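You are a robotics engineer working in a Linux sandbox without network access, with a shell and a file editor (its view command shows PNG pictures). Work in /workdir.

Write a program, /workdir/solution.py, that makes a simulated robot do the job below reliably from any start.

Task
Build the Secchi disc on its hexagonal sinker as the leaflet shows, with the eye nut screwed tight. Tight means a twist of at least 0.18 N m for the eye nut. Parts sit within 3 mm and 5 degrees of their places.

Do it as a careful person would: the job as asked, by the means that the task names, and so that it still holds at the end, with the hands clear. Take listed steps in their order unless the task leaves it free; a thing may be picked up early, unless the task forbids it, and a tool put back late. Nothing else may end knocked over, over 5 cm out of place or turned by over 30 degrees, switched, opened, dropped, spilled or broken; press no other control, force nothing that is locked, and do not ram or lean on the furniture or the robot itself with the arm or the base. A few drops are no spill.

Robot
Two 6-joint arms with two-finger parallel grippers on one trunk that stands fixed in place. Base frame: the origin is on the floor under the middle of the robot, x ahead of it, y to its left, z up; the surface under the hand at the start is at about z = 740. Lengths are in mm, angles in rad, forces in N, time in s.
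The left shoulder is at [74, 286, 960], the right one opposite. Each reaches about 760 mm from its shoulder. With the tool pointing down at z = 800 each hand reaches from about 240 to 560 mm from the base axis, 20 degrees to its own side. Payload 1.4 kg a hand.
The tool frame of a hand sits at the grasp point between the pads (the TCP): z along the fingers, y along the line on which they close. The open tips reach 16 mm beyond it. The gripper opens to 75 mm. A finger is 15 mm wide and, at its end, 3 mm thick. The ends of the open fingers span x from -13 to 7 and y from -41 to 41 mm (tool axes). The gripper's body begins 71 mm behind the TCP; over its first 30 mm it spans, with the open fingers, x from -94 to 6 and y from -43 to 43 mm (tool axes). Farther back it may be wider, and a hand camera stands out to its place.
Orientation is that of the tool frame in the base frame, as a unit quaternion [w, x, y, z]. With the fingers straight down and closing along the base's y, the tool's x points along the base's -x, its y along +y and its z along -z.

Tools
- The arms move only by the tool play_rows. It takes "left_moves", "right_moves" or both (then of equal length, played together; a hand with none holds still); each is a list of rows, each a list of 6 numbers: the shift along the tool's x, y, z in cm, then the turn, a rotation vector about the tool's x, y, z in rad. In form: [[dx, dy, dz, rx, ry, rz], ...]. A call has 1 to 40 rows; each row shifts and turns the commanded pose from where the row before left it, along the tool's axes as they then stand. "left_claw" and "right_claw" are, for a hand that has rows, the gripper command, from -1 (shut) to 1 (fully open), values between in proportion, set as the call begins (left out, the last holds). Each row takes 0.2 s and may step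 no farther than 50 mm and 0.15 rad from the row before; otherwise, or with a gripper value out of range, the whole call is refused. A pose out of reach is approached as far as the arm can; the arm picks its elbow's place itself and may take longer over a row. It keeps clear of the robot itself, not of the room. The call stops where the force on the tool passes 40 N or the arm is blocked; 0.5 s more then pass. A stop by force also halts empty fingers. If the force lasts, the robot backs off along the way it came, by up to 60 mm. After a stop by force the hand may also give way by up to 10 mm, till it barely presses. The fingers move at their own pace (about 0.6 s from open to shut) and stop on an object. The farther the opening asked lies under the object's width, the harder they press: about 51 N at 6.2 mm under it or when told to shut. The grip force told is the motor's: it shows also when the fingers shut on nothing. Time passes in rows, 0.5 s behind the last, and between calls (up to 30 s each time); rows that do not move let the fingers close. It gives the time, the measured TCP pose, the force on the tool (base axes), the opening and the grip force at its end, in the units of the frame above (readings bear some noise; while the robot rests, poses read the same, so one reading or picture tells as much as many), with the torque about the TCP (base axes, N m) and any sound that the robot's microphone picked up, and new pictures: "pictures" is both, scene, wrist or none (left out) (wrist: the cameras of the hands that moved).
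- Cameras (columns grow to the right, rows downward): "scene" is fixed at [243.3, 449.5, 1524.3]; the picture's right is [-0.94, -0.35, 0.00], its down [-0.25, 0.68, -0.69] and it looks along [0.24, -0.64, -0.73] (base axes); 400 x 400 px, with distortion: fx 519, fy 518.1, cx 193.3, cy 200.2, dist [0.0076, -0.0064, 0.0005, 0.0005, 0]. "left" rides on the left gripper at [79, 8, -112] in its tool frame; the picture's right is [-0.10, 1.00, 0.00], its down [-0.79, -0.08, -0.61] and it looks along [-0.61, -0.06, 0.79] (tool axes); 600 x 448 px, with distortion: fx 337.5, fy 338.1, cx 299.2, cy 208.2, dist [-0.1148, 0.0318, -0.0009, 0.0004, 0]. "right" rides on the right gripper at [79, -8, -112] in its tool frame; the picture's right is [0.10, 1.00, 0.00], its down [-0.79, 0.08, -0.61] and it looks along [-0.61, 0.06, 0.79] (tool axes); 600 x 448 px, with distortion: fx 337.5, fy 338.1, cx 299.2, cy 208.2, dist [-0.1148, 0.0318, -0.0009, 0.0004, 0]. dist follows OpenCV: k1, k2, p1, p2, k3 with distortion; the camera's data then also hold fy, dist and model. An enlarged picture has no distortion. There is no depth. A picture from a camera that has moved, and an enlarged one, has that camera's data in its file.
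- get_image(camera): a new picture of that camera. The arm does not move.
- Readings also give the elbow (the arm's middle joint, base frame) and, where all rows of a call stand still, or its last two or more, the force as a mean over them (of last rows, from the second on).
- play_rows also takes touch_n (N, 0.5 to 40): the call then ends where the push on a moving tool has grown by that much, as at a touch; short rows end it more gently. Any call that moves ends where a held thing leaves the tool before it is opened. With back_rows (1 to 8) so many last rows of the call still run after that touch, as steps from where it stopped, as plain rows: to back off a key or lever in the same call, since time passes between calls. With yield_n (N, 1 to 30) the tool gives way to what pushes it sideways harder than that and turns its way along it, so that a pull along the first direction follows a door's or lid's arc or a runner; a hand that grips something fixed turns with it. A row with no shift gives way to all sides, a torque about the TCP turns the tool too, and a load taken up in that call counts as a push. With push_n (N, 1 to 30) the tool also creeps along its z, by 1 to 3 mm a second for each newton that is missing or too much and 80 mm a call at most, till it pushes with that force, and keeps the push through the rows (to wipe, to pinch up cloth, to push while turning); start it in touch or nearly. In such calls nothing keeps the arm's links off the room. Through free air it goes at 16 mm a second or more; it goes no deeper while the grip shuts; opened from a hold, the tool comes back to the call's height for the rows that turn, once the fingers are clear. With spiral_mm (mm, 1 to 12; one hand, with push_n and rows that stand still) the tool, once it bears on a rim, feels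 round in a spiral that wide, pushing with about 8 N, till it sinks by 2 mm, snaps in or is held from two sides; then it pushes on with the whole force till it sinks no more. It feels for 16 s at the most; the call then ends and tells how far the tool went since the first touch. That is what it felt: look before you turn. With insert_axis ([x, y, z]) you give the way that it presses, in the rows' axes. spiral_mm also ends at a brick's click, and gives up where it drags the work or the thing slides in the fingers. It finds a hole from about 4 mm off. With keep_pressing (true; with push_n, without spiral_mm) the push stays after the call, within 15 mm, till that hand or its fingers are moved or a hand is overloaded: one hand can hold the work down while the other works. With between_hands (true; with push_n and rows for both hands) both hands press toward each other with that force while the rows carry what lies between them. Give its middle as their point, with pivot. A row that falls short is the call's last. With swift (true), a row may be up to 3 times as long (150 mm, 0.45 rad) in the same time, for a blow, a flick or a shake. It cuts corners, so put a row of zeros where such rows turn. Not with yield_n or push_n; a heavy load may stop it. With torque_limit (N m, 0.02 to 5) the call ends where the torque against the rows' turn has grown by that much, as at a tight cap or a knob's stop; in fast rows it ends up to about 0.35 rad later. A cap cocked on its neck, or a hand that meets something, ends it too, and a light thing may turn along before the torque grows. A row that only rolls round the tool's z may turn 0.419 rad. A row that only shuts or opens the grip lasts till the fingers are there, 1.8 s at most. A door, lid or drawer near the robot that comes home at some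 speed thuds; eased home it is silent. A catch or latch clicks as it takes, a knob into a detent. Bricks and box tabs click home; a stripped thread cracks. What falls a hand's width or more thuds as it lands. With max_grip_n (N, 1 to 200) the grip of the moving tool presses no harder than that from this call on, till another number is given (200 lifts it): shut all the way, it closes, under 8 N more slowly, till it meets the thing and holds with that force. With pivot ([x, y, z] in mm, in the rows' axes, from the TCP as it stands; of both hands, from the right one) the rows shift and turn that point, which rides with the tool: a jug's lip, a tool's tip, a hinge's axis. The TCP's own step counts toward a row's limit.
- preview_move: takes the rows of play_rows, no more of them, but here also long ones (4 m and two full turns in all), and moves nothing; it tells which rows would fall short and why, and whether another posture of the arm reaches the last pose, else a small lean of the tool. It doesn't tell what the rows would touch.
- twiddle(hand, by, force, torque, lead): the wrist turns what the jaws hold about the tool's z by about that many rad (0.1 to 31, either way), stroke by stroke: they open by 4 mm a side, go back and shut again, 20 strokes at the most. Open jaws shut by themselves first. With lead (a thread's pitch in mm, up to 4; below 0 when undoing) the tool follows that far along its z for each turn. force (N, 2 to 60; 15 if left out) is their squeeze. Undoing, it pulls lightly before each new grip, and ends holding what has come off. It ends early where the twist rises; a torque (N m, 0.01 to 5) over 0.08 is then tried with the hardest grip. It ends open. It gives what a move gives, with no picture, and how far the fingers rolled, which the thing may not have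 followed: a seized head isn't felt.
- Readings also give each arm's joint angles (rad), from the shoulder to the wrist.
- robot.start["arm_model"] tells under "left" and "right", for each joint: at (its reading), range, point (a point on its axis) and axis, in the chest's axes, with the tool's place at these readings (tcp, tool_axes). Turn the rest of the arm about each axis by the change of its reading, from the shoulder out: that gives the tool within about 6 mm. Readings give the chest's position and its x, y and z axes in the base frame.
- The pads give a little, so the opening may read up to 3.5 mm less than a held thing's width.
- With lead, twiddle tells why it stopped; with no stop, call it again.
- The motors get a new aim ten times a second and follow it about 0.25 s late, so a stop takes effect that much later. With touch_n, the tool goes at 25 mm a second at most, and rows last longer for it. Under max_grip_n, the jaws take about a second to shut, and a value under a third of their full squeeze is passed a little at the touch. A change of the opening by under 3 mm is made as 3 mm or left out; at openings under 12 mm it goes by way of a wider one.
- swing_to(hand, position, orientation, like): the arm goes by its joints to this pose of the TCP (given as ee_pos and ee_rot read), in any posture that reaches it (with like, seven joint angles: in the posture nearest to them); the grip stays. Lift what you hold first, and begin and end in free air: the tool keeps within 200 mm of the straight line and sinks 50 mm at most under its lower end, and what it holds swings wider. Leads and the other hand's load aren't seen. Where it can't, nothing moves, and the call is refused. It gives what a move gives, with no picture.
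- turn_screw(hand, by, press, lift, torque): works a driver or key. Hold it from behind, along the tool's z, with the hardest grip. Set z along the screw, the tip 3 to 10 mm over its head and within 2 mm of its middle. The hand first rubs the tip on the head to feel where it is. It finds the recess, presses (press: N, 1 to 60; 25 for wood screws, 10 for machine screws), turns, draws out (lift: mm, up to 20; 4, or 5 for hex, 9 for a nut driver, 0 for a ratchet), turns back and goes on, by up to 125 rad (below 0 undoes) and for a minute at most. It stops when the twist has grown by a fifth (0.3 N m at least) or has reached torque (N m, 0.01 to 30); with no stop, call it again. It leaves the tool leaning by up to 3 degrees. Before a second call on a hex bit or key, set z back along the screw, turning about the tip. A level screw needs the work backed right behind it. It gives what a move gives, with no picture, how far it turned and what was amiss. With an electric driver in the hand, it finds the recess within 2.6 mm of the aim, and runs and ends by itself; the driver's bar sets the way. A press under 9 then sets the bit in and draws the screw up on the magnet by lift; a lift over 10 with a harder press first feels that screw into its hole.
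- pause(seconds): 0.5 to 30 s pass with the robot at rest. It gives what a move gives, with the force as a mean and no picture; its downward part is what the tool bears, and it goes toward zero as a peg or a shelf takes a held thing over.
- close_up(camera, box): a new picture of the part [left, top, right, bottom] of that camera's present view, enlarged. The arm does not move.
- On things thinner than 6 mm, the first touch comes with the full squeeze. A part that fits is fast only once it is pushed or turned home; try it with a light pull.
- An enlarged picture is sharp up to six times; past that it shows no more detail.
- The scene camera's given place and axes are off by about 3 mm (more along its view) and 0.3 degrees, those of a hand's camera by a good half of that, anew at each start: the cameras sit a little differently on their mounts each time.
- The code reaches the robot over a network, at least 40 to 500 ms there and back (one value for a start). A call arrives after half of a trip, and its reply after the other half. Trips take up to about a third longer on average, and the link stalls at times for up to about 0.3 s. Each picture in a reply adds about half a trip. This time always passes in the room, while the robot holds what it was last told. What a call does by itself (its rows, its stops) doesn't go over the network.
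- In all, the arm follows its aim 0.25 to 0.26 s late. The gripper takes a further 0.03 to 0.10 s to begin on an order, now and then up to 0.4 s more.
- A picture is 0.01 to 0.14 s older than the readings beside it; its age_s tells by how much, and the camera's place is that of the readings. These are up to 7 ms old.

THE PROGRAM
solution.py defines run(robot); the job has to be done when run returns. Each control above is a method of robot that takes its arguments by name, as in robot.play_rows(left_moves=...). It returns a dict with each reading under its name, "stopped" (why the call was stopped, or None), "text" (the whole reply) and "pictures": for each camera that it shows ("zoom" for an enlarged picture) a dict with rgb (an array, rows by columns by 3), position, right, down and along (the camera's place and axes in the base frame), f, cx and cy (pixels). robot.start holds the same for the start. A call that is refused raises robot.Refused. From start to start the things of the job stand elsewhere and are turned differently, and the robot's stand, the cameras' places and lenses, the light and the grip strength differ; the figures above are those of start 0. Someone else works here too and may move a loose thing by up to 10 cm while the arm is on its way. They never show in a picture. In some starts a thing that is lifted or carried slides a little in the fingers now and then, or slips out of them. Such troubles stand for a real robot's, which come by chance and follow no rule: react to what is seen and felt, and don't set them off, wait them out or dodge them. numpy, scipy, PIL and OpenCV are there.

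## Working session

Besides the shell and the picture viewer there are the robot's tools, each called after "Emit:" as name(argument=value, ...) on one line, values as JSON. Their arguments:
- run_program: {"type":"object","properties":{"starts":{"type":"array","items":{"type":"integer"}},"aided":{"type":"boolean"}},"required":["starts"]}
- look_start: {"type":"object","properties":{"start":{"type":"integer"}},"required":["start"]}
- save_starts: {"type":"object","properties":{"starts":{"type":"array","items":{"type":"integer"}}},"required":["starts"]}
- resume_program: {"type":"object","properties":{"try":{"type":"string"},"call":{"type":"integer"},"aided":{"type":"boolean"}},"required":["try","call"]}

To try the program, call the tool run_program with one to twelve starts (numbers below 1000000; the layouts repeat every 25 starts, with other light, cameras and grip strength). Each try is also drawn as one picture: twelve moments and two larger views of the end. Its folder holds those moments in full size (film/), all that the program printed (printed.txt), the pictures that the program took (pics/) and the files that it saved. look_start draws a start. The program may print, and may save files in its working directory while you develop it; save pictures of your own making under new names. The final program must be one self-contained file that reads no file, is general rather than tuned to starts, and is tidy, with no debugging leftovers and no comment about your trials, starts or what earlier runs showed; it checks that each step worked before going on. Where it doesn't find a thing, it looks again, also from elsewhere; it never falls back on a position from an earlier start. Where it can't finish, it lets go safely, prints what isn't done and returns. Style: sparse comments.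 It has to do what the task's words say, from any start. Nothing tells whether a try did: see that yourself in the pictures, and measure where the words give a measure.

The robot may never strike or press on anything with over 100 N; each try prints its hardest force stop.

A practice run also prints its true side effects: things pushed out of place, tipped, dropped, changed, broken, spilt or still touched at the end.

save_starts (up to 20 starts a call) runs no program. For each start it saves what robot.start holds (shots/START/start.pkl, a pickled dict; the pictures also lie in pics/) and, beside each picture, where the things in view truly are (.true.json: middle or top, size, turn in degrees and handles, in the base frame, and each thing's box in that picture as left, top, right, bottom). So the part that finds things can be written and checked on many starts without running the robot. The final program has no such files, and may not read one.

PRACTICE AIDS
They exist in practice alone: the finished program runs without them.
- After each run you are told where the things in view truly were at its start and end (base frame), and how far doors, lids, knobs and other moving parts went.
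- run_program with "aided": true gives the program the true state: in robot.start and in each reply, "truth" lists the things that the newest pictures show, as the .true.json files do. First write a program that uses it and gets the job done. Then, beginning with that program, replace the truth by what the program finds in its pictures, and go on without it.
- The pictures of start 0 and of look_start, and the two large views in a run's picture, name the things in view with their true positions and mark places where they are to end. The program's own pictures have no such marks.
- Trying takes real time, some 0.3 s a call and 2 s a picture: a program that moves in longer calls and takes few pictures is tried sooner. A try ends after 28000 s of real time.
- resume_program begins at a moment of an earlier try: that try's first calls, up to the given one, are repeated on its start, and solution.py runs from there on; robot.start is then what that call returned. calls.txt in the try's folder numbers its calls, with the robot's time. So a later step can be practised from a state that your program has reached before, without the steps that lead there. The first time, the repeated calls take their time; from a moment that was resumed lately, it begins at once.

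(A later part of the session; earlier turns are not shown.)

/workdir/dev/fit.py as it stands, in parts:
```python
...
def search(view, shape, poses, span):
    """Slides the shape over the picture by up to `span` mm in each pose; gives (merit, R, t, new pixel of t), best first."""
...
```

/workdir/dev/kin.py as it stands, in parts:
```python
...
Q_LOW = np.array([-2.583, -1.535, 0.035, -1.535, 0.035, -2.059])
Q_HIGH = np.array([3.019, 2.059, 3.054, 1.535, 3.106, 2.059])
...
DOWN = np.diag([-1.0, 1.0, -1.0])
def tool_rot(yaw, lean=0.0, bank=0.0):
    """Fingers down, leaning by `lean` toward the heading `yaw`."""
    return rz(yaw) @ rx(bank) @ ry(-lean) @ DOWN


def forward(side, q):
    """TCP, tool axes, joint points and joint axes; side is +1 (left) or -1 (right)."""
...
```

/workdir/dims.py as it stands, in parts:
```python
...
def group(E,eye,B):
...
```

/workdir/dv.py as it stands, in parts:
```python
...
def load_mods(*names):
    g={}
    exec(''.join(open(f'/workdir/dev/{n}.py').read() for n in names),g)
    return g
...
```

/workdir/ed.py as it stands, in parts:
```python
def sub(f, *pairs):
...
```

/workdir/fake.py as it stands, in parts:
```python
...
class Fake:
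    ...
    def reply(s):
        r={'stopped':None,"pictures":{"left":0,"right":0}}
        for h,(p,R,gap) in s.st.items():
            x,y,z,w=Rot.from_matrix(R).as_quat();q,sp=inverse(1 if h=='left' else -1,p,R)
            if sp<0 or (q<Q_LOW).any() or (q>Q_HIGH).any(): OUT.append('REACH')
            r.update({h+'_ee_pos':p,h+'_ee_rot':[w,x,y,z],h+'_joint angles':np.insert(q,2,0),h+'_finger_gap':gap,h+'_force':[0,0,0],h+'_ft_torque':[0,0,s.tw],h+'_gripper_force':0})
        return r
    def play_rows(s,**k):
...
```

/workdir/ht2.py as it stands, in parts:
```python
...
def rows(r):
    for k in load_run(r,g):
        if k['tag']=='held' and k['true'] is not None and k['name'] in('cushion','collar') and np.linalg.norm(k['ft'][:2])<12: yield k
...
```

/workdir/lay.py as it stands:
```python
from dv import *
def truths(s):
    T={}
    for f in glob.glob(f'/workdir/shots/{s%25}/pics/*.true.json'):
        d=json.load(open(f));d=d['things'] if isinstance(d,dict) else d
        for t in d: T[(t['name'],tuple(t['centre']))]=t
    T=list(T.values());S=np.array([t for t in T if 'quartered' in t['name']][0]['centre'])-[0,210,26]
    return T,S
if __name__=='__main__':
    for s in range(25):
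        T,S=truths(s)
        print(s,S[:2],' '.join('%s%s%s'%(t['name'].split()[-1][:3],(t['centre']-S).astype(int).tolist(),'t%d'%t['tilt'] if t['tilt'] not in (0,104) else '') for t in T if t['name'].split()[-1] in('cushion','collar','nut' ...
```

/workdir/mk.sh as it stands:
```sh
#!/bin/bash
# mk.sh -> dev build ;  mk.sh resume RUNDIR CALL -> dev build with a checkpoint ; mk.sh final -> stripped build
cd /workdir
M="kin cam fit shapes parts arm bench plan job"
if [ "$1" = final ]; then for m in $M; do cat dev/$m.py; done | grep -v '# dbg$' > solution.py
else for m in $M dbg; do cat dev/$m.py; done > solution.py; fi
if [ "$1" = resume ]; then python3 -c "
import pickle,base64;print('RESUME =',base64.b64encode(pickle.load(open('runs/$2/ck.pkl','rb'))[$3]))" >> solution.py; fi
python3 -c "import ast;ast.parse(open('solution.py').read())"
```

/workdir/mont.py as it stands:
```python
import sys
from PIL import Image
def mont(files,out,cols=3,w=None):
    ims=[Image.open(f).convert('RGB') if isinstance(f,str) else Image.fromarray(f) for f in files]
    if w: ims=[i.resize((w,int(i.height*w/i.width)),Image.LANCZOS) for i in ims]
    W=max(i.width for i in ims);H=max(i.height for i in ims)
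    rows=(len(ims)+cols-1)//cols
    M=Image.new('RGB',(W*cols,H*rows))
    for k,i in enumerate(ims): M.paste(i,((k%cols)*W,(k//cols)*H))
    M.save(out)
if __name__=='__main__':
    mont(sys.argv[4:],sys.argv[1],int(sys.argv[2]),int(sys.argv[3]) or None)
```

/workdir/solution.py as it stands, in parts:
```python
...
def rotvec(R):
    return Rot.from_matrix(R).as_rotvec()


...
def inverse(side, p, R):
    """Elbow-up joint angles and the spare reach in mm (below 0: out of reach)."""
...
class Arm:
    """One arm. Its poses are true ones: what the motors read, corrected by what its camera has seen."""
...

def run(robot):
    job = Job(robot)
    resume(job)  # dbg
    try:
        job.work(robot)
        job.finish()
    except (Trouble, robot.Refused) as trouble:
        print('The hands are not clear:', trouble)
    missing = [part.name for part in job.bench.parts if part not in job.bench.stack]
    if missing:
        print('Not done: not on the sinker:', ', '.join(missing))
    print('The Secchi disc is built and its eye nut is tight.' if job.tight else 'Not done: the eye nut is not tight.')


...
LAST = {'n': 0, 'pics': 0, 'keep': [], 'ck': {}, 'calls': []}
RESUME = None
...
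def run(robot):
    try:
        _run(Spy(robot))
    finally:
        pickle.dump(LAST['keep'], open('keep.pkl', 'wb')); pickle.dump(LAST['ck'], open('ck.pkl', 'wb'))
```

```bash
cd /workdir && ls runs | tail -20 && cat ht2.py && cat ht.py && cat kp.py && cat ed.py && cat dv.py && python3 lay.py
```

```text
016_start117
016_start118
016_start119
016_start120
016_start121
016_start122
016_start123
017_start124
018_start124
018_start125
019_start126
019_start130
019_start131
019_start133
019_start137
019_start148
020_start128
020_start129
020_start136
020_start158
from kp import *
import types
g=load_mods('kin','cam','fit','shapes','parts','arm','bench','plan','job');globals().update(g)
def rows(r):
    for k in load_run(r,g):
        if k['tag']=='held' and k['true'] is not None and k['name'] in('cushion','collar') and np.linalg.norm(k['ft'][:2])<12: yield k
if __name__=='__main__':
  for r in sys.argv[1:]:
    G=[];last=-99
    for k in rows(r):
        if k['n']-last>24 or G[-1][0]['name']!=k['name']: G.append([])
        G[-1].append(k);last=k['n']
    for ks in G:
        E=np.array([(k['ft']-k['true'][0])@rz(heading(k['arm'][1])) for k in ks]);k=ks[0];ray=unit(k['ft']-k['t'])@rz(heading(k['arm'][1]))
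        print(r[-3:],k['n'],k['name'][:3],len(ks),'gap %.1f'%k['arm'][2],'err',E.mean(0),'along %.1f'%(E.mean(0)@ray),'ray',ray,'inhand',(k['ft']-k['arm'][0])@k['arm'][1])
# offline test of the in-hand refit:  ht.py RUN...
from kp import *
import time,types
g=load_mods('kin','cam','fit','shapes','parts','arm','bench','plan','job');globals().update(g)
g.update(log=lambda *a:0,truly=lambda *a:'',keep=lambda *a:0)
out=[];S={}
for r in sys.argv[1:]:
    for k in load_run(r,g):
        if k['tag']!='held' or k['true'] is None: continue
        v=view_of(k,g);B=bench_of(k,g);part=part_of(k,B)
        arm=types.SimpleNamespace(p=k['arm'][0],R=k['arm'][1],gap=k['arm'][2])
        part.put(k['pR'],k['pt'],arm)
        t0=time.time();f=B.refit_held(v,part);dt=time.time()-t0
        c,yaw,tilt=k['true'];e=f.t-f.R[:,2]*{'eye nut':6.5,'disc':3.}.get(part.name,0)-c;et=np.degrees(np.arccos(f.R[2,2]))-tilt
        S.setdefault(part.name,[]).append((f.support,*(e@rz(heading(arm.R))),et,dt))
        if f.support<.72 or np.linalg.norm(e)>4.5 or abs(et)>4:
            print(r,k['n'],part.name,'%.2f (was %.2f)'%(f.support,k['support']),e,'%.1f'%et,'%.1fs'%dt)
            out.append(draw(dict(k,fR=f.R,ft=f.t,support=f.support),g))
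for n,a in S.items(): a=np.array(a);print(n,len(a),'mean',a.mean(0),'sd',a.std(0),'min',a[:,0].min().round(2))
if out: mont(out[:9],'m.png',3)
# helpers for keep.pkl
from dv import *
def load_run(r,g):
    K=pickle.load(open(f'/workdir/runs/{r}/keep.pkl','rb'))
    F=sorted(glob.glob(f'/workdir/runs/{r}/pics/*.png'),key=lambda f:(int(os.path.basename(f).split('_')[0]),f))
    for k in K: k['file']=F[min(k['pic']-1,len(F)-1)]
    return K
def view_of(k,g):
    v=g['View'](pic(k['file']));v.R,v.t=k['R'],k['t'];v.hidden=cv2.imdecode(np.frombuffer(k['hidden'],np.uint8),0);return v
def bench_of(k,g):
    B=g['Bench']();parts,stack=k['bench']
    for p,(pose,hand,Rt,steady) in zip(B.parts,parts):
        p.put(*Rt) if Rt else p.lose()
        p.steady=steady
    B.stack=[B.parts[i] for i in stack];return B
def part_of(k,B): return {'cushion':B.cushions[0],'collar':B.collar,'disc':B.disc,'eye nut':B.nut}[k['name']]
def draw(k,g,model=True):
    v=view_of(k,g);B=bench_of(k,g);I=v.rgb.copy()
    sh=B.landmarks if k['tag']=='cal' else part_of(k,B).edges
    E=g['moved'](sh((v.t-k['ft'])@k['fR']),k['fR'],k['ft']);E=E[v.sees(E[:,:3])]
    if model: dots(I,v.project(E[:,:3]),(0,255,255),r=1)
    cv2.putText(I,'%d %s %.2f'%(k['n'],k['tag'],k['support']),(5,20),0,.6,(255,0,255),2);return I
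if __name__=='__main__':
    g=load_mods('kin','cam','fit','shapes','parts','arm','bench');K=load_run(sys.argv[1],g)
    ns=[int(a) for a in sys.argv[2:]]
    mont([draw(k,g) for k in K if k['n'] in ns],'m.png',3)
def sub(f, *pairs):
    s=open('/workdir/dev/%s.py'%f).read()
    for a,b in pairs:
        if isinstance(a,tuple):
            i=s.index(a[0]); j=s.index(a[1],i) if a[1] else len(s); s=s[:i]+b+s[j:]
        else:
            assert s.count(a)==1,(f,a,s.count(a)); s=s.replace(a,b)
    open('/workdir/dev/%s.py'%f,'w').write(s)
import json,pickle,glob,os,sys,numpy as np,cv2
from PIL import Image
np.set_printoptions(precision=2,suppress=True,linewidth=170)
def load_mods(*names):
    g={}
    exec(''.join(open(f'/workdir/dev/{n}.py').read() for n in names),g)
    return g
def pic(path):
    path=path.replace('.png','')
    d=json.load(open(path+'.json'));d['rgb']=np.array(Image.open(path+'.png').convert('RGB'));return d
def dots(img,uv,col=(255,0,255),k=1,r=1):
    for u,v in np.reshape(uv,(-1,2)):
        if np.isfinite(u) and abs(u)<1e4 and abs(v)<1e4: cv2.circle(img,(int(round(((u+.5)*k-.5)*16)),int(round(((v+.5)*k-.5)*16))),int(r*16),col,-1,cv2.LINE_AA,4)
    return img
def big(img,k): return cv2.resize(img,None,fx=k,fy=k,interpolation=cv2.INTER_CUBIC)
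def grid(img,k=2,step=50):
    I=big(img,k)
    for x in range(0,img.shape[1],step):
        cv2.line(I,(x*k,0),(x*k,8),(255,255,0));cv2.putText(I,str(x),(x*k+2,18),0,.4,(255,255,0))
    for y in range(0,img.shape[0],step):
        cv2.line(I,(0,y*k),(8,y*k),(255,255,0));cv2.putText(I,str(y),(10,y*k+4),0,.4,(255,255,0))
    return I
from mont import mont
0 [ 492. -120.] cus[-59,76,4] cus[-39,-98,4] col[12,-249,-4] nut[-41,-162,9]
1 [492. -20.] cus[-27,-177,4] cus[-52,85,4] col[-96,-176,4] nut[-8,-59,9]
2 [492. -70.] cus[23,-126,4] cus[-49,-88,4] col[-99,-246,-4] nut[-43,-238,1]
3 [492.  30.] cus[-71,-57,4] cus[-88,-132,4] col[62,-247,-4] nut[-11,-58,9]
4 [492. -20.] cus[7,-169,4] cus[-103,-150,4] col[32,-224,1]t21 nut[-84,-217,5]t117
5 [542.  30.] cus[4,81,4] cus[-64,-81,4] col[-15,-224,1]t21 nut[86,-253,1]
6 [ 542. -120.] cus[16,-248,-4] cus[-52,83,4] col[-109,-60,3]t29 nut[12,76,9]
7 [492. -20.] cus[23,-132,4] cus[-108,-153,3]t28 col[1,86,4] nut[-81,-233,4]t114
8 [ 492. -120.] cus[86,-236,-4] cus[-1,60,4] col[22,-208,4] nut[-68,-220,4]t89
9 [542.  30.] cus[59,-223,2]t20 cus[-60,-68,4] col[-6,84,4] nut[-88,-115,9]
10 [492. -70.] cus[-61,-97,4] cus[16,-200,4] col[-61,71,4] nut[-79,-248,1]
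11 [492.  30.] cus[-5,-122,4] cus[-71,-94,4] col[5,-228,1]t18 nut[89,-236,1]
12 [492.  80.] cus[71,-223,1]t20 cus[-47,-249,-4] col[-95,-157,4] nut[-55,-64,9]
13 [ 492. -120.] cus[38,-250,-4] cus[-96,-196,4] col[-9,72,4] nut[-3,-190,9]
14 [492. -20.] cus[-12,-76,4] cus[-81,-169,4] col[-42,-250,-4] nut[28,-253,1]
15 [492. -70.] cus[-28,-91,4] cus[-85,-54,4] col[-5,-188,4] nut[-78,-236,1]
16 [492. -20.] cus[-52,92,4] cus[-65,-60,4] col[-102,-199,4] nut[-3,-127,9]
17 [492. -70.] cus[-10,69,4] cus[-108,126,3]t26 col[52,-240,-4] nut[-104,-220,4]t89
18 [542. -70.] cus[-109,-59,2]t24 cus[-58,63,4] col[-47,-63,4] nut[-121,-200,1]t101
19 [492.  30.] cus[76,-246,-4] cus[-11,-91,4] col[-5,-224,1]t20 nut[-96,-228,2]t98
20 [542.  30.] cus[-21,-242,-4] cus[-43,88,4] col[-113,-195,2]t22 nut[-23,-162,9]
21 [492. -70.] cus[24,-118,4] cus[-108,117,3]t25 col[-43,56,4] nut[-75,-57,9]
22 [492.  80.] cus[-40,-108,4] cus[-1,66,4] col[17,-213,4] nut[-102,-122,4]t89
23 [592. -20.] cus[-57,-187,4] cus[-83,-245,-4] col[-102,-124,4] nut[-78,-54,9]
24 [492. -20.] cus[-62,-71,4] cus[-11,-238,-4] col[-56,-129,4] nut[10,-129,9]
```

```bash
cd /workdir && grep -n -E 'STEP|aside|grasp|travel' runs/020_start128/printed.txt | cut -c1-200 | sed -n 1,80p
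```

```text
7:[7] travel left [-41.55 104.26 130.75] 75.5 1
11:[11] travel left [-241.39  394.03  233.54] 94.3 1
14:[15] travel right [-57.21 -20.69 123.04] 63.6 1
16:[17] STEP [] board [492.0, 80.0, 757.0] -90.0 cpu 6
17:[17] grasp cushion left 39.6 [-74.68 -53.9   18.41] 0.06 0.51 48.0
18:[17] travel right [-243.31 -458.49  234.13] 58.8 1
19:[19] travel left [-74.68 -53.9   63.41] 24.0 1
22:[22] grasp cushion left 41.8 [-74.54 -53.88  18.28] 0.06 0.51 48.0
32:[36] travel left [ -4.25   2.3  122.99] 16.4 2
77:[94] travel left [-37.58  24.93 133.8 ] 35.4 1
80:[97] STEP ['cushion'] board [492.0, 80.0, 757.0] -90.0 cpu 8
81:[97] grasp eye nut right 10.1 [ -4.11 -67.54  18.82] 0.02 0.5 22.9
82:[97] travel left [-241.75  393.41  233.23] 59.1 1
83:[99] travel right [ -4.11 -67.54  63.82] 27.8 1
86:[102] grasp eye nut right 12.0 [ -4.94 -65.68  19.85] -0.0 0.5 22.9
96:[117] travel right [-152.89  -75.17   44.34] 19.4 1
102:[125] aside eye nut [-163.96  -79.56    0.61] [-0.82  0.52 -0.24] [0.99 0.38 0.48] ERR [ 1.4 -0.9  0.2] yaw -126.0 tilt 104
105:[129] STEP ['cushion'] board [492.0, 80.0, 757.0] -90.0 cpu 10
106:[129] travel right [-240.63 -457.55  232.95] 28.0 1
107:[130] travel left [ -4.51   0.8  171.92] 71.2 1
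109:[132] travel left [ -4.51   0.8  126.92] 40.5 1
111:[134] grasp disc left 42.1 [ -4.51 210.8   40.92] -0.03 0.5 42.0
112:[135] travel left [ -4.51 210.8   85.92] 20.4 1
115:[138] grasp disc left 41.5 [ -4.15 210.83  40.7 ] -0.03 0.5 42.0
125:[155] travel left [ -5.17   0.65 141.44] 29.2 2
170:[229] travel left [-73.92  49.11 214.35] 38.0 1
173:[232] STEP ['cushion', 'disc'] board [492.0, 80.0, 757.0] -90.0 cpu 12
174:[232] grasp cushion left 39.9 [ -91.14 -128.35   18.32] 0.02 0.51 48.0
175:[233] travel left [ -91.14 -128.35   63.32] 22.2 1
178:[236] grasp cushion left 40.9 [ -90.88 -128.87   18.17] 0.02 0.51 48.0
189:[252] travel left [ -5.32   3.56 123.96] 14.0 2
206:[276] travel left [-35.09  23.37 159.74] 38.2 1
209:[279] STEP ['cushion', 'disc', 'cushion'] board [492.0, 80.0, 757.0] -90.0 cpu 14
210:[279] grasp collar right 39.1 [  56.84 -247.14   10.62] 0.0 0.61 44.0
211:[279] travel left [-242.72  392.36  232.43] 75.9 1
212:[281] travel right [  56.84 -247.14   55.62] 37.7 1
215:[284] grasp collar right 40.5 [  56.4  -247.8    10.11] 0.0 0.63 44.0
226:[297] travel right [ -4.93  -3.68 122.71] 14.8 2
244:[326] travel right [-45.27 -35.08 162.44] 43.2 1
247:[329] STEP ['cushion', 'disc', 'cushion', 'collar'] board [492.0, 80.0, 757.0] -90.0 cpu 16
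248:[329] grasp eye nut left 26.6 [-169.71  -73.43    9.87] 0.03 0.75 49.5
249:[329] travel right [-241.98 -458.31  231.84] 84.5 1
250:[331] travel left [-169.71  -73.43   54.87] 28.1 2
253:[335] grasp eye nut left 26.3 [-169.36  -73.1     9.92] 0.03 0.75 49.5
266:[349] travel left [-197.01  -61.15   62.05] 17.5 3
278:[374] aside eye nut [-191.64  -48.13   58.11] [0.23 0.39 0.89] [-0.85  7.2  33.88] ERR [-0.2 -0.7  2.3] yaw 133.0 tilt 28
284:[380] STEP ['cushion', 'disc', 'cushion', 'collar'] board [492.0, 80.0, 757.0] -90.0 cpu 18
285:[380] grasp eye nut left 7.7 [-238.47 -110.95   12.15] -0.83 0.5 22.9
286:[381] travel left [-238.47 -110.95   57.15] 16.9 1
289:[384] grasp eye nut left 9.5 [-237.46 -111.31   11.62] -0.81 0.5 22.9
299:[397] travel left [-152.04   93.32   45.39] 30.0 1
305:[405] aside eye nut [-165.05   94.4     1.31] [-0.73 -0.64 -0.24] [-0.03 -0.6  -0.5 ] ERR [-1.3 -0.4 -1.1] yaw 138.0 tilt 104
308:[409] STEP ['cushion', 'disc', 'cushion', 'collar'] board [492.0, 80.0, 757.0] -90.0 cpu 20
309:[409] grasp eye nut right 18.8 [-171.62   91.8    10.95] -0.19 0.75 49.5
310:[409] travel left [-242.31  392.44  231.1 ] 29.0 1
311:[411] travel right [-171.62   91.8    55.95] 34.2 2
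314:[415] grasp eye nut right 22.2 [-171.89   92.82   11.12] -0.19 0.75 49.5
326:[427] travel right [-201.22   50.67   60.64] 26.0 3
331:[445] aside eye nut [-189.38   38.82   62.23] [ 0.15 -0.32  0.94] [ 1.49 -5.98 38.76] ERR [-0.4  0.9  2.1] yaw -131.0 tilt 20
335:[449] STEP ['cushion', 'disc', 'cushion', 'collar'] board [492.0, 80.0, 757.0] -90.0 cpu 23
336:[450] travel right [-231.3   -10.47  183.78] 100.4 1
339:[453] travel right [ -66.77 -220.42  183.78] 137.1 1
341:[455] travel right [-98.83 -95.66 171.28] 116.2 1
344:[458] grasp eye nut right 8.6 [-244.8   101.64   12.12] 0.55 0.5 22.9
345:[459] travel right [-244.8   101.64   57.12] 26.5 1
348:[462] grasp eye nut right 10.3 [-245.27  103.12   11.76] 0.56 0.5 22.9
357:[475] travel right [-152.65  -74.87   44.35] 30.0 1
363:[483] aside eye nut [-163.99  -78.96   -0.32] [-0.83  0.51 -0.25] [0.9  0.91 0.61] ERR [ 1.4 -0.3 -0.7] yaw -124.0 tilt 104
366:[487] STEP ['cushion', 'disc', 'cushion', 'collar'] board [492.0, 80.0, 757.0] -90.0 cpu 26
367:[487] grasp eye nut left 24.4 [-169.18  -72.3     9.6 ] 0.06 0.75 49.5
368:[487] travel right [-242.03 -459.27  231.6 ] 27.5 1
369:[489] travel left [-169.18  -72.3    54.6 ] 28.8 2
372:[493] grasp eye nut left 25.0 [-168.62  -72.63    9.78] 0.06 0.75 49.5
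385:[507] travel left [-197.68  -60.83   61.47] 18.8 3
397:[532] aside eye nut [-186.37  -42.5    75.74] [0.17 0.43 0.89] [ 4.52 12.72 51.67] ERR [0.5 1.7 2. ] yaw 135.0 tilt 29
403:[538] STEP ['cushion', 'disc', 'cushion', 'collar'] board [492.0, 80.0, 757.0] -90.0 cpu 29
404:[538] grasp eye nut right 7.4 [-241.62  -45.2    12.89] 0.94 0.5 22.9
405:[538] travel left [-242.28  391.37  231.19] 89.9 1
406:[539] travel right [-241.62  -45.2    57.89] 28.3 1
409:[542] grasp eye nut right 9.2 [-241.31  -44.58   12.89] 0.93 0.5 22.9
```

```bash
cd /workdir && sed -n '264,283p;324,334p' runs/020_start128/printed.txt | cut -c1-220; sed -n '345,378p' runs/020_start128/calls.txt | cut -c1-220
```

```text
[346] gap 33.5 25.8 [-0.6  -0.73 -0.41] [-1.   0.3  1.3]
[349] held eye nut 0.86 90 [ 2.38  0.23 11.31] [ 0.83 -0.32 -0.45] 33.2 [-166.09  -77.59   43.43] ERR [1.3 1.  0.8] yaw -123.0 tilt 103
[349] travel left [-197.01  -61.15   62.05] 17.5 3
[353] cal left 0 0.0 [ 0.01 -0.23 -0.07] [ 2.21 -0.07  1.93] [1.68 1.94 1.76] 0.66 37.79515036282081
[364] down [-187.25  -42.82   58.46] [0. 0. 0.] [-0.7  1.7 -0.5] 5.0 33.2
[365] down [-187.25  -42.82   58.46] [0. 0. 0.] [ 0.7  2.6 -0.6] 10.0 33.2
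[366] down [-187.11  -42.23   54.32] [ 0.1  -0.5  -3.03] [-0.5  1.6  1.2] 10.9 33.2
[367] down [-186.83  -43.1    48.11] [-0.1   0.4  -3.99] [ 0.1 -4.2 -1. ] 9.7 33.2
[368] down [-186.71  -43.32   40.91] [-0.2   0.6  -3.97] [0.1 0.9 1.2] 7.5 33.2
[369] down [-184.9   -43.03   37.03] [-1.92 -3.85 -6.85] [-0.7  2.3 -0.6] 8.6 33.2
[370] down [-184.82  -43.07   30.99] [-2.02 -3.85 -7.51] [-1.8  2.3 -1. ] 7.5 33.2
[371] down [-184.52  -44.48   29.89] [0. 0. 0.] [-1.   2.  -0.8] 11.3 33.2
[372] down [-184.3   -45.57   26.1 ] [-1.1   0.5  -1.98] [ 1.7 -4.5 -1.4] 11.6 33.2
[373] down [-184.18  -45.19   25.64] [-0.6  0.5 -6.2] [-0.6  1.4  1.3] 14.1 33.2
[374] aside eye nut [-191.64  -48.13   58.11] [0.23 0.39 0.89] [-0.85  7.2  33.88] ERR [-0.2 -0.7  2.3] yaw 133.0 tilt 28
[377] cal left 0 0.0 [-0.04  0.04  0.08] [ 1.07 -0.32  0.4 ] [0.81 1.95 1.06] 0.95 62.518112465636435
[377] gone eye nut ERR [54.8 55.3 51.3] yaw 125.0 tilt 104
[378] measure eye nut 0.08 108 [-190.66  -54.55   -1.16] [ 0.98 -0.02 -0.18] 89.0 ERR [50.9 51.6 -1. ] yaw 125.0 tilt 104
[379] spot eye nut (0.88, 52, array([-253.  , -109.81,   -0.67]), array([-0.81, -0.53, -0.24]), 'ERR [ 0.3 -0.4 -0.1] yaw 125.0 tilt 104')
[380] measure eye nut 0.94 52 [-252.87 -109.85   -0.45] [-0.81 -0.53 -0.24] -56.4 ERR [ 0.4 -0.4  0.1] yaw 125.0 tilt 104
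[424] gap 34.6 27.3 [ 2.05 -0.78 -0.43] [-0.9 -1.6  0.8]
[427] held eye nut 0.75 112 [ 3.58  0.32 13.42] [ 0.88  0.02 -0.48] 34.6 [-166.43   93.41   43.05] ERR [-1.2  0.   0.6] yaw 139.0 tilt 104
[427] travel right [-201.22   50.67   60.64] 26.0 3
[431] cal right 0 0.0 [-0.12 -0.01  0.17] [ 0.49 -0.49  1.04] [1.6  1.53 1.97] 0.91 78.00061204056631
[442] down [-186.13   37.81   62.36] [0. 0. 0.] [ 0.8 -2.4  0. ] 5.0 34.6
[443] down [-186.13   37.81   62.36] [0. 0. 0.] [ 0.5 -1.6 -0.1] 10.0 34.6
[444] down [-186.14   37.98   61.24] [-0.5   0.2  -5.06] [-0.2  0.4  0.1] 13.9 34.6
[445] aside eye nut [-189.38   38.82   62.23] [ 0.15 -0.32  0.94] [ 1.49 -5.98 38.76] ERR [-0.4  0.9  2.1] yaw -131.0 tilt 20
[448] cal right 0 0.0 [-0.08  0.31  0.01] [-0.08 -0.4  -0.82] [0.68 0.82 1.03] 0.92 129.93393345813635
[448] gone eye nut ERR [ 60.9 -51.4  56.7] yaw -137.0 tilt 104
[449] measure eye nut 0.0 81 [-194.06   48.6    64.18] [-0. -0.  1.] 52.3 ERR [ 60.9 -51.4  56.7] yaw -137.0 tilt 104
345 474.6 s close_up
346 476.9 s play_rows
347 479.3 s play_rows
348 480.6 s play_rows
349 480.9 s close_up
350 482.9 s play_rows
351 489.0 s play_rows
352 490.2 s play_rows
353 490.6 s get_image
354 491.8 s play_rows
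355 492.9 s play_rows
356 494.1 s play_rows
357 495.2 s play_rows
358 496.2 s play_rows
359 497.3 s play_rows
360 498.4 s play_rows
361 499.5 s play_rows
362 500.6 s play_rows
363 501.7 s play_rows
364 502.7 s play_rows
365 503.8 s play_rows
366 505.1 s play_rows
367 506.6 s play_rows
368 507.8 s play_rows
369 509.1 s play_rows
370 510.4 s play_rows
371 511.4 s play_rows
372 512.7 s play_rows
373 514.0 s play_rows
374 516.8 s play_rows
375 518.3 s play_rows
376 520.8 s play_rows
377 521.2 s get_image
378 521.8 s close_up
```

```bash
cd /workdir && ./mk.sh resume 020_start128 329 && cat >> solution.py <<'EOF'

_send = Arm.send
def probe_send(self, aims, step=25.0, turn=0.1, gap=None, rest=0, **options):
    if LAST['job'].bench.held is not None and aims:
        rows, (p0, R0) = [], self.aim
        for p, R in aims:
            v = rotvec(R0.T @ R)
            rows += [np.r_[(p - p0) @ R0 / 10, v].tolist()]
            p0, R0 = p, R
        r = self.robot.preview_move(**{self.name + '_moves': rows[:40]})
        print('PREVIEW', len(rows), {k: v for k, v in r.items() if k != 'pictures'})
        print('  goal', p0, inverse(self.side, p0, R0))
    out = _send(self, aims, step, turn, gap, rest, **options)
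    if LAST['job'].bench.held is not None and aims:
        print('  TEXT', self.reply['text'][:900].replace('\n', ' | '))
        print('  q', self.q)
    if LAST['n'] > 364: raise SystemExit
    return out
Arm.send = probe_send
EOF
```

```text
(no output)
```

Emit:
resume_program(try="020_start128", call=329, aided=true)

```text
start 128: the program crashed; ended at 447 s after 0 calls; force stops 0; side effects: none; picture: runs/021_start128/film.png
truly, at the start (base frame, mm): rubber cushion middle [421.0, -27.0, 752.0], turned 103.0 degrees; rubber cushion middle [404.0, -102.0, 752.0], turned 47.0 degrees; quartered disc middle [492.0, 240.0, 774.0], turned -90.0 degrees; brass collar middle [554.0, -217.0, 744.0], turned -93.0 degrees; eye nut middle [481.0, -28.0, 757.0], turned 155.0 degrees; hexagonal sinker middle [492.0, 30.0, 791.0], turned -90.0 degrees; green work board middle [492.0, 80.0, 757.0], turned -90.0 degrees; secchi disc leaflet middle [703.0, 41.0, 883.0], turned -90.0 degrees
truly, at the end (base frame, mm): rubber cushion middle [492.0, 30.0, 810.0], turned 64.0 degrees; quartered disc middle [493.0, 29.0, 796.0], turned -89.0 degrees; brass collar middle [492.0, 29.0, 818.0], turned -67.0 degrees; eye nut middle [331.0, -52.0, 749.0], turned -125.0 degrees; hexagonal sinker middle [492.0, 30.0, 791.0], turned -90.0 degrees; green work board middle [492.0, 80.0, 757.0], turned -90.0 degrees; secchi disc leaflet middle [703.0, 41.0, 883.0], turned -90.0 degrees
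Traceback (most recent call last):
  File "solution.py", line 1780, in run
    _run(Spy(robot))
    ~~~~^^^^^^^^^^^^
  File "solution.py", line 1704, in run
    job = Job(robot)
  File "solution.py", line 1281, in __init__
    self.arms = [Arm(robot, 'right'), Arm(robot, 'left')]
                 ~~~^^^^^^^^^^^^^^^^
  File "solution.py", line 642, in __init__
    self.find_mount(robot.start['pictures'][name])
                    ~~~~~~~~~~~~~~~~~~~~~~~^^^^^^
KeyError: 'right'
```

```bash
cd /workdir && cp solution.py /tmp/probe.py && python3 - <<'EOF'
from ed import sub
sub('dbg',("def run(robot):\n    try:\n","def run(robot):\n    if RESUME is not None:\n        robot.start['pictures'] = dict(left=None, right=None); Arm.find_mount = lambda *a: None\n    try:\n"))
s=open('/tmp/probe.py').read()
open('/tmp/probe_tail.py','w').write(s[s.index('_send = Arm.send'):])
EOF
./mk.sh resume 020_start128 329 && cat /tmp/probe_tail.py >> solution.py
```

```text
(no output)
```

Emit:
resume_program(try="020_start128", call=329, aided=true)

```text
start 128: the program ran to its end; ended at 497 s after 36 calls; force stops 0; side effects: sd eye is still touched; picture: runs/022_start128/film.png
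truly, at the start (base frame, mm): rubber cushion middle [421.0, -27.0, 752.0], turned 103.0 degrees; rubber cushion middle [404.0, -102.0, 752.0], turned 47.0 degrees; quartered disc middle [492.0, 240.0, 774.0], turned -90.0 degrees; brass collar middle [554.0, -217.0, 744.0], turned -93.0 degrees; eye nut middle [481.0, -28.0, 757.0], turned 155.0 degrees; hexagonal sinker middle [492.0, 30.0, 791.0], turned -90.0 degrees; green work board middle [492.0, 80.0, 757.0], turned -90.0 degrees; secchi disc leaflet middle [703.0, 41.0, 883.0], turned -90.0 degrees
truly, at the end (base frame, mm): rubber cushion middle [492.0, 30.0, 810.0], turned 64.0 degrees; quartered disc middle [493.0, 29.0, 796.0], turned -89.0 degrees; brass collar middle [492.0, 29.0, 818.0], turned -67.0 degrees; eye nut middle [301.0, -17.0, 797.0], turned 133.0 degrees; hexagonal sinker middle [492.0, 30.0, 791.0], turned -90.0 degrees; green work board middle [492.0, 80.0, 757.0], turned -90.0 degrees; secchi disc leaflet middle [703.0, 41.0, 883.0], turned -90.0 degrees
; no clear posture reaches the last pose from here; it does with the tool turned by [-0.122, 0.227, 0.052] rad about the base axes)", 'left hand would fall short': "row 1 (row 1: the arm would meet the robot's body; short by 17.0 mm and 0.209 rad; no clear posture reaches the last pose from here; it does with the tool turned by [-0.122, 0.227, 0.052] rad about the base axes)", 'truth': [{'name': 'rubber cushion', 'centre': [492.0, 30.0, 810.0], 'size': [34.0, 32.0, 8.0], 'yaw': 64.0, 'tilt': 0, 'foot_top_z': [806.0, 814.0]}, {'name': 'quartered disc', 'centre': [493.0, 29.0, 796.0], 'size': [200.0, 200.0, 20.0], 'yaw': -89.0, 'tilt': 0, 'foot_top_z': [786.0, 806.0]}, {'name': 'brass collar', 'centre': [492.0, 29.0, 818.0],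 'size': [30.0, 29.0, 9.0], 'yaw': -67.0, 'tilt': 0, 'foot_top_z': [814.0, 823.0]}, {'name': 'eye nut', 'centre': [301.0, -17.0, 797.0], 'size': [38.0, 23.0, 50.0], 'yaw': 133.0, 'tilt': 28, 'foot_top_z': [766.0, 828.0]}, {'name': 'hexagonal sinker', 'centre': [492.0, 30.0, 791.0], 'size': [50.0, 58.0, 87.0], 'yaw': -90.0, 'tilt': 0, 'foot_top_z': [748.0, 835.0]}, {'name': 'green work board', 'centre': [492.0, 80.0, 757.0], 'size': [530.0, 210.0, 34.0], 'yaw': -90.0, 'tilt': 0, 'foot_top_z': [740.0, 774.0]}, {'name': 'secchi disc leaflet', 'centre': [703.0, 41.0, 883.0], 'size': [420.0, 145.0, 287.0], 'yaw': -90.0, 'tilt': 0, 'foot_top_z': [740.0, 1027.0]}]}
  goal [280.4  -38.69 794.72] (array([ 1.32,  1.07,  1.27,  1.21,  2.18, -1.24]), np.float64(66.759109990426))
  TEXT time: 497.1 | left_ee_pos: [281.6, -31.9, 810.4] | left_ee_rot: [-0.121, 0.905, 0.299, 0.277] | left_force: [-0.2, 2.3, 0.6] | left_ft_torque: [-0.03, 0.0, 0.03] | left_finger_gap: 33.5 | left_gripper_force: 26.8 | left_joint angles: [1.288, 0.948, 0.0, 1.367, 1.122, 2.115, -1.131] | left_elbow: [125.0, 75.0, 1114.1] | left hand out of reach, approached as far as the arm can: row 1 (row 1: the arm would meet the robot's body; short by 6.0 mm and 0.07 rad) | right_ee_pos: [252.3, -430.4, 981.0] | right_ee_rot: [0.0, 0.001, 1.0, -0.001] | right_force: [0.4, -0.6, -0.3] | right_ft_torque: [-0.03, 0.01, -0.01] | right_finger_gap: 75.1 | right_gripper_force: 0.0 | right_joint angles: [-0.503, -0.01, 0.0, 1.831, 1.319, 1.573, -0.501] | right_elbow: [74.9, -308.1, 1224.1] | left joints allow a turn about the tool's z of: [0.0, -2.443] | chest position: [0.0, 0.1, 960.0] | chest axes: [[1.0, 0.0, 0.0], [0.0, 1.0, 0.0], [0.0, 0.0, 1.0]
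  q [ 1.29  0.95  1.37  1.12  2.12 -1.13]
```

```bash
cd /workdir && cat dev/kin.py > solution.py && cat >> solution.py <<'EOF'

import pickle
def run(robot):
    rng = np.random.default_rng(1)
    out = []
    def pose(r, name):
        w, x, y, z = r[name + '_ee_rot']
        return np.array(r[name + '_ee_pos'], float), Rot.from_quat([x, y, z, w]).as_matrix()
    def rows_for(p0, R0, aims):
        rows = []
        for p, R in aims:
            rows.append(np.r_[(p - p0) @ R0 / 10, rotvec(R0.T @ R)].tolist()); p0, R0 = p, R
        return rows
    cur = {}
    for name, side in (('right', -1), ('left', 1)):
        p0, R0 = pose(robot.start, name)
        q0 = inverse(side, p0, R0)[0]; q1 = inverse(side, np.array([250, 430 * side, 980.0]), DOWN)[0]
        aims = [forward(side, q0 + (q1 - q0) * k)[:2] for k in np.linspace(0, 1, 31)[1:]]
        robot.play_rows(**{name + '_moves': rows_for(p0, R0, aims)})
        cur[name] = aims[-1]
    n = 0
    while n < 900:
        name, side = (('right', -1), ('left', 1))[n % 2]
        p = np.array([rng.uniform(200, 480), rng.uniform(-300, 250) * side, rng.uniform(745, 960) if rng.random() < .4 else rng.uniform(745, 820)])
        b = np.arctan2(p[1] - 300 * side, p[0] - 60)
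        R = tool_rot(b + rng.uniform(-2, 2) * (1 if rng.random() < .6 else .3), rng.uniform(-1.2, 0.9), rng.normal() * .1)
        q1, spare = inverse(side, p, R)
        if spare < 8 or (q1 < Q_LOW + .05).any() or (q1 > Q_HIGH - .05).any(): continue
        p0, R0 = cur[name]; q0 = inverse(side, p0, R0)[0]
        qs = [q0 + (q1 - q0) * k for k in np.r_[np.linspace(0, .5, 9)[1:], np.linspace(.5, 1, 23)[1:]]]
        r = robot.preview_move(**{name + '_moves': rows_for(p0, R0, [forward(side, q)[:2] for q in qs])})
        out.append((side, qs, r['text'].split('truth')[0][:1500], [k for k in r]))
        if n < 6: print(out[-1][2:])
        n += 1
    pickle.dump(out, open('probe.pkl', 'wb'))
EOF
```

```text
(no output)
```

Emit:
run_program(starts=[100])

```text
start 100: the program ran to its end; ended at 117 s after 902 calls; force stops 0; side effects: none; picture: runs/023_start100/film.png
truly, at the start (base frame, mm): rubber cushion middle [433.0, -44.0, 752.0], turned -78.0 degrees; rubber cushion middle [453.0, -218.0, 752.0], turned 125.0 degrees; quartered disc middle [492.0, 90.0, 774.0], turned -90.0 degrees; brass collar middle [504.0, -369.0, 744.0], turned 47.0 degrees; eye nut middle [451.0, -282.0, 757.0], turned -130.0 degrees; hexagonal sinker middle [492.0, -120.0, 791.0], turned -90.0 degrees; green work board middle [492.0, -70.0, 757.0], turned -90.0 degrees; clipboard middle [550.0, 700.0, 859.0], turned -90.0 degrees
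truly, at the end (base frame, mm): rubber cushion middle [433.0, -44.0, 752.0], turned -78.0 degrees; rubber cushion middle [453.0, -218.0, 752.0], turned 125.0 degrees; quartered disc middle [492.0, 90.0, 774.0], turned -90.0 degrees; brass collar middle [504.0, -369.0, 744.0], turned 47.0 degrees; eye nut middle [451.0, -282.0, 757.0], turned -130.0 degrees; clipboard middle [550.0, 700.0, 859.0], turned -90.0 degrees
('every row is in reach', ['stopped', 'text', 'every row is in reach', 'pictures'])
('every row is in reach', ['stopped', 'text', 'every row is in reach', 'pictures'])
('every row is in reach', ['stopped', 'text', 'every row is in reach', 'pictures'])
('every row is in reach', ['stopped', 'text', 'every row is in reach', 'pictures'])
('every row is in reach', ['stopped', 'text', 'every row is in reach', 'pictures'])
('every row is in reach', ['stopped', 'text', 'every row is in reach', 'pictures'])
```

```bash
cd /workdir && python3 - <<'EOF'
import pickle,re,collections
D=pickle.load(open('runs/023_start100/probe.pkl','rb'))
C=collections.Counter()
ex={}
for s,qs,t,k in D:
    key=re.sub(r'[-\d.]+','#',t)
    key=re.sub(r'(#, )+','',key)
    C[key]+=1; ex[key]=t
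for k,n in C.most_common(14): print(n,ex[k][:400])
EOF
```

```text
792 every row is in reach
48 right hand would fall short: row 30 (row 30: the arm would meet the robot's body; short by 10.0 mm and 0.017 rad; no clear posture reaches the last pose from here; it does with the tool turned by [0.017, 0.192, 0.175] rad about the base axes)
30 left hand would fall short: row 29, 30 (row 29: the arm would meet the robot's body; short by 3.0 mm and 0.017 rad; no clear posture reaches the last pose from here; it does with the tool turned by [0.017, 0.175, -0.192] rad about the base axes)
17 left hand would fall short: row 26, 27, 28, 29, 30 (row 26: the arm would meet the robot's body; short by 8.0 mm and 0.017 rad; no clear posture reaches the last pose from here)
12 right hand would fall short: row 28, 29, 30 (row 28: the arm would meet the robot's body; short by 8.0 mm and 0.017 rad; no clear posture reaches the last pose from here)
1 right hand would fall short: row 15, 16, 17, 18, 19, 20, 21, 22, 23, 24, 25, 26, 27, 28, 29, 30 (row 15: the arm would meet the robot's body; short by 5.0 mm and 0.017 rad; another posture of the arm reaches the last pose)
```

```bash
cd /workdir && cat > body.py <<'EOF'
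from dv import *
import re
g=load_mods('kin');globals().update(g)
D=pickle.load(open('runs/023_start100/probe.pkl','rb'))
OK=[];BAD=[];EDGE=[]
for s,qs,t,k in D:
    m=re.search(r'short: row ([\d, ]+)',t)
    bad=[int(x) for x in m.group(1).replace(',',' ').split()] if m else []
    first=bad[0]-1 if bad else len(qs)
    OK+=[(s,q) for q in qs[:first]]
    if bad:
        BAD.append((s,qs[first]));EDGE.append((s,(qs[first]+qs[first-1])/2))
def pts(s,q):
    p,R,P,A=forward(s,q)
    X=np.array([P[2],P[3],P[4],p+R@[79,0,-112],p+R@[-44,0,-80],p]);X[:,1]*=s
    return X
if __name__=='__main__':
    for s,q in sorted(EDGE,key=lambda e:e[1][0])[::2]:
        print(s,q,*[np.rint(x).astype(int) for x in pts(s,q)])
EOF
python3 body.py
```

```text
-1 [0.18 0.06 2.73 0.32 1.56 1.4 ] [  94  294 1224] [ 233  269 1014] [234 268 940] [194 152 886] [237 267 854] [224 225 774]
-1 [ 0.37  0.15  2.6   0.14  1.53 -0.06] [ 116  278 1221] [ 254  225 1017] [271 218 945] [174 261 862] [290 207 862] [268 215 773]
-1 [0.41 0.32 2.48 0.15 1.42 0.34] [ 154  259 1211] [ 281  204 1000] [294 198 928] [179 195 859] [304 180 844] [270 166 761]
1 [ 0.43  0.34  2.47  0.52  1.18 -1.7 ] [ 159  254 1209] [282 197 996] [269 203 923] [305 288 825] [241 180 845] [235 194 755]
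-1 [ 0.5   0.24  2.44  0.64  1.22 -1.77] [ 133  260 1216] [ 276  182 1024] [264 189 951] [316 268 856] [237 170 871] [237 185 781]
-1 [ 0.55 -0.26  2.78  0.06  2.02  0.49] [  18  325 1215] [ 182  226 1051] [216 205 988] [156 208 867] [271 216 922] [288 224 833]
1 [ 0.58  0.09  2.71 -0.17  1.38 -0.13] [  96  276 1223] [ 212  200 1012] [242 181 948] [179 229 839] [268 144 874] [263 136 783]
1 [ 0.61  0.04  2.67  0.    1.63 -0.12] [  85  282 1224] [ 214  191 1027] [239 173 960] [178 239 860] [272 157 881] [272 169 791]
1 [ 0.7   0.01  2.78 -0.13  1.38 -0.44] [  77  286 1224] [ 185  195 1014] [211 173 949] [185 249 841] [230 135 874] [235 136 783]
-1 [0.79 0.42 2.35 0.2  1.65 0.08] [ 149  210 1202] [252 107 996] [261  98 923] [178 173 848] [276  92 838] [257 115 752]
1 [ 0.81  0.33  2.46 -0.09  2.1   0.57] [ 133  223 1210] [ 229  122 1000] [251  99 933] [187 121 816] [304 106 865] [318 119 776]
-1 [0.82 0.45 2.27 0.37 1.58 0.18] [ 152  202 1198] [258  88 999] [261  85 925] [165 156 864] [265  82 839] [234 105 757]
1 [ 0.84  0.13  2.56  0.45  1.83 -0.8 ] [  97  259 1222] [ 204  139 1028] [204 140 954] [221 270 924] [220 155 870] [238 212 801]
1 [ 0.86  0.74  1.96  1.3   1.88 -0.2 ] [ 190  150 1154] [293  30 958] [257  72 910] [214 183 972] [236 136 856] [206 221 841]
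-1 [ 0.87  0.45  2.43 -0.32  1.78  0.5 ] [ 147  198 1198] [226 104 977] [253  73 916] [182  84 802] [296  49 845] [302  36 755]
1 [ 0.87  0.48  2.16  0.58  1.44 -1.27] [ 151  191 1194] [ 261   60 1008] [257  65 935] [314 167 869] [244  63 849] [255  98 766]
1 [ 0.89  0.43  2.48 -0.37  1.04 -0.54] [ 141  199 1200] [213 110 976] [239  77 915] [234 127 790] [231  17 854] [224  -8 766]
1 [0.9  0.68 1.9  0.51 1.74 0.53] [ 175  155 1166] [288  12 992] [290   9 918] [186  56 848] [305  14 833] [278  35 748]
-1 [ 0.92  0.39  2.43 -0.28  1.91  0.38] [ 132  205 1205] [213  97 991] [238  64 930] [184  94 811] [289  44 863] [305  41 773]
-1 [0.95 0.23 2.3  0.11 2.05 0.49] [ 107  234 1217] [ 217   80 1050] [237  51 984] [180  85 867] [290  45 917] [307  52 828]
-1 [ 0.96  0.39  2.3   0.34  1.59 -0.21] [ 129  202 1204] [ 223   70 1011] [227  63 937] [184 171 870] [235  56 851] [224  90 767]
1 [ 0.97  0.45  2.24  0.2   1.42 -1.05] [ 137  189 1198] [ 228   57 1003] [238  42 932] [295 131 849] [240  17 849] [261  31 761]
-1 [ 0.99  0.58  2.17 -0.21  1.   -0.93] [ 150  163 1181] [232  37 979] [255   1 918] [298  33 795] [239 -59 859] [243 -90 773]
1 [1.01 0.33 2.12 0.32 2.2  0.88] [ 116  211 1210] [ 224   40 1059] [238  18 990] [181  26 868] [295  24 924] [314  31 835]
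-1 [1.02 0.37 2.18 0.26 1.73 0.47] [ 121  201 1206] [ 218   43 1035] [231  22 965] [147  68 870] [257   6 885] [246  11 794]
-1 [1.02 0.56 2.04 0.18 1.86 0.32] [ 144  162 1183] [ 235   12 1003] [249 -10 933] [185  53 834] [285 -22 856] [287  -7 766]
-1 [ 1.05  0.77  2.18  0.68  2.45 -1.01] [ 162  123 1149] [214  32 920] [197  62 855] [272 148 926] [242 117 806] [300 187 797]
-1 [1.07 0.14 2.4  0.2  1.75 0.42] [  87  250 1221] [ 177   85 1054] [191  60 986] [119 110 884] [221  38 908] [216  41 816]
-1 [ 1.07  0.55  2.05  0.18  1.44 -0.23] [ 136  161 1185] [ 220    5 1005] [232 -18 936] [207  73 840] [237 -50 856] [231 -39 765]
-1 [1.08 0.62 1.93 0.06 1.83 0.5 ] [ 141  147 1175] [ 229  -17 1005] [246 -50 941] [180 -18 828] [285 -77 869] [289 -84 778]
1 [ 1.08  0.64  2.24  0.67  2.18 -0.84] [ 143  143 1172] [200  35 951] [187  61 883] [247 174 923] [217 109 818] [260 183 787]
-1 [ 1.09  0.59  1.92  0.34  1.35 -0.5 ] [ 137  152 1179] [ 226  -20 1018] [236 -39 947] [238  57 853] [231 -69 867] [228 -57 776]
-1 [ 1.1   0.71  1.92  0.93  2.02 -0.95] [ 147  128 1160] [224 -25 974] [211   2 907] [282 114 931] [230  48 836] [268 119 795]
1 [1.11 0.64 1.78 0.31 1.77 0.31] [ 140  140 1171] [ 232  -44 1025] [245 -69 957] [183  -6 856] [275 -91 879] [274 -84 788]
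1 [ 1.13  0.72  1.89  1.01  2.17 -0.86] [ 142  125 1159] [217 -35 979] [203  -5 913] [272 102 957] [233  46 850] [279 119 821]
1 [1.15 1.02 0.99 1.06 2.15 1.45] [ 160   77 1098] [ 261 -149 1050] [ 263 -155  976] [ 194 -179  863] [ 309 -141  904] [ 316 -140  813]
-1 [ 1.15  0.95  1.86  0.8   2.57 -1.07] [ 156   86 1114] [212 -40 902] [198 -10 836] [283  56 918] [256  39 795] [327  96 794]
1 [ 1.15  0.55  2.09 -0.23  1.64  0.18] [ 124  156 1186] [ 193    0 1000] [213 -45 945] [176  -5 823] [242 -96 882] [ 249 -116  793]
-1 [ 1.17  0.38  2.31 -0.22  1.79  0.02] [ 106  193 1206] [ 169   44 1012] [187   1 954] [172  63 836] [225 -40 889] [246 -46 800]
1 [ 1.17  0.94  1.84  1.1   2.17 -0.47] [ 151   85 1115] [206 -47 908] [187  -1 853] [223 112 917] [213  62 800] [244 146 786]
-1 [ 1.18  1.02  1.27  1.1   1.64 -0.21] [ 154   73 1097] [ 239 -133  979] [ 232 -115  907] [209  16 887] [230 -93 824] [219 -30 759]
1 [ 1.19  0.67  1.82  1.14  2.2  -0.77] [ 129  129 1167] [ 203  -52 1008] [190 -19 943] [255  88 990] [224  30 881] [272 104 855]
1 [ 1.19  0.74  1.75 -0.07  1.32 -0.41] [ 134  116 1155] [207 -67 997] [ 225 -112  941] [241 -61 818] [ 226 -172  879] [ 232 -195  791]
1 [1.2  0.94 1.23 0.69 1.77 0.54] [ 144   83 1117] [ 230 -137 1029] [ 237 -157  958] [160 -98 865] [ 262 -173  877] [ 251 -164  787]
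1 [1.21 1.27 0.71 0.89 1.64 0.34] [ 156   45 1038] [ 243 -188  995] [ 250 -206  923] [ 182 -128  838] [ 264 -225  840] [ 248 -211  751]
-1 [ 1.22  0.9   1.42  1.1   2.01 -0.95] [ 137   87 1124] [ 213 -120 1002] [ 206 -101  931] [289   4 944] [233 -69 856] [282  -8 808]
-1 [1.23 0.94 1.1  1.39 2.25 1.74] [ 137   80 1115] [ 219 -152 1057] [ 212 -132  986] [ 150 -139  867] [256 -95 921] [265 -72 834]
-1 [ 1.25  0.99  1.38 -0.01  1.9   0.4 ] [ 135   72 1105] [ 203 -132  973] [ 219 -182  921] [ 183 -160  793] [ 264 -229  864] [ 282 -253  778]
-1 [ 1.27  1.18  0.8   1.2   1.59 -1.76] [ 139   48 1060] [ 214 -189 1018] [ 213 -187  944] [ 336 -170  892] [ 214 -183  858] [ 259 -175  779]
1 [ 1.29  0.87  1.69  0.9   2.27 -1.07] [ 121   86 1129] [171 -90 956] [164 -67 886] [265   9 931] [212 -32 823] [281  21 795]
-1 [ 1.3   1.13  1.17  0.79  2.55 -1.44] [ 128   51 1074] [ 188 -164  956] [ 189 -168  882] [ 292 -119  952] [ 258 -152  834] [ 345 -123  825]
-1 [ 1.31  0.96  1.44  0.81  2.12 -1.12] [ 121   72 1112] [ 176 -130  971] [ 174 -125  897] [279 -43 913] [ 217 -108  824] [284 -67 778]
-1 [ 1.32  1.08  1.11  0.34  1.7  -0.06] [ 123   55 1085] [ 182 -172  992] [ 193 -213  932] [ 189 -142  818] [ 215 -258  862] [ 230 -264  772]
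1 [ 1.34  1.04  1.34  0.67  2.37 -1.64] [ 118   59 1094] [ 167 -147  958] [ 169 -154  884] [ 291 -128  935] [ 230 -145  825] [ 317 -130  800]
```

```bash
cd /workdir && cat > body2.py <<'EOF'
from body import *
from scipy.optimize import minimize
names=['elbow','fore1','fore2','wrist','knuckle','motor','rail+','rail-','cam','tcp','upper','back']
def allpts(s,q):
    p,R,P,A=forward(s,q)
    X=np.array([P[2],P[2]*.67+P[3]*.33,P[2]*.33+P[3]*.67,P[3],P[4],p+R@[-44,0,-110],p+R@[-44,45,-80],p+R@[-44,-45,-80],p+R@[79,-8*-s,-112],p,(P[1]+P[2])/2,p+R@[-80,0,-80]]);X[:,1]*=s
    return X
XO=np.array([allpts(*e) for e in OK]);XB=np.array([allpts(*e) for e in BAD]);XE=np.array([allpts(*e) for e in EDGE])
import matplotlib;matplotlib.use('Agg');import matplotlib.pyplot as plt
f,ax=plt.subplots(3,4,figsize=(16,12))
for a,i in zip(ax.ravel(),range(12)):
    a.scatter(XO[:,i,0],XO[:,i,1],c='0.7',s=2);a.scatter(XE[:,i,0],XE[:,i,1],c=XE[:,i,2],s=14,cmap='jet');a.set_title(names[i]);a.set_aspect('equal')
plt.tight_layout();plt.savefig('m.png',dpi=80)
np.savez('/tmp/body.npz',XO=XO,XB=XB,XE=XE)
EOF
python3 body2.py
```

```text
Traceback (most recent call last):
  File "/workdir/body2.py", line 9, in <module>
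    import matplotlib;matplotlib.use('Agg');import matplotlib.pyplot as plt
    ^^^^^^^^^^^^^^^^^
ModuleNotFoundError: No module named 'matplotlib'
```

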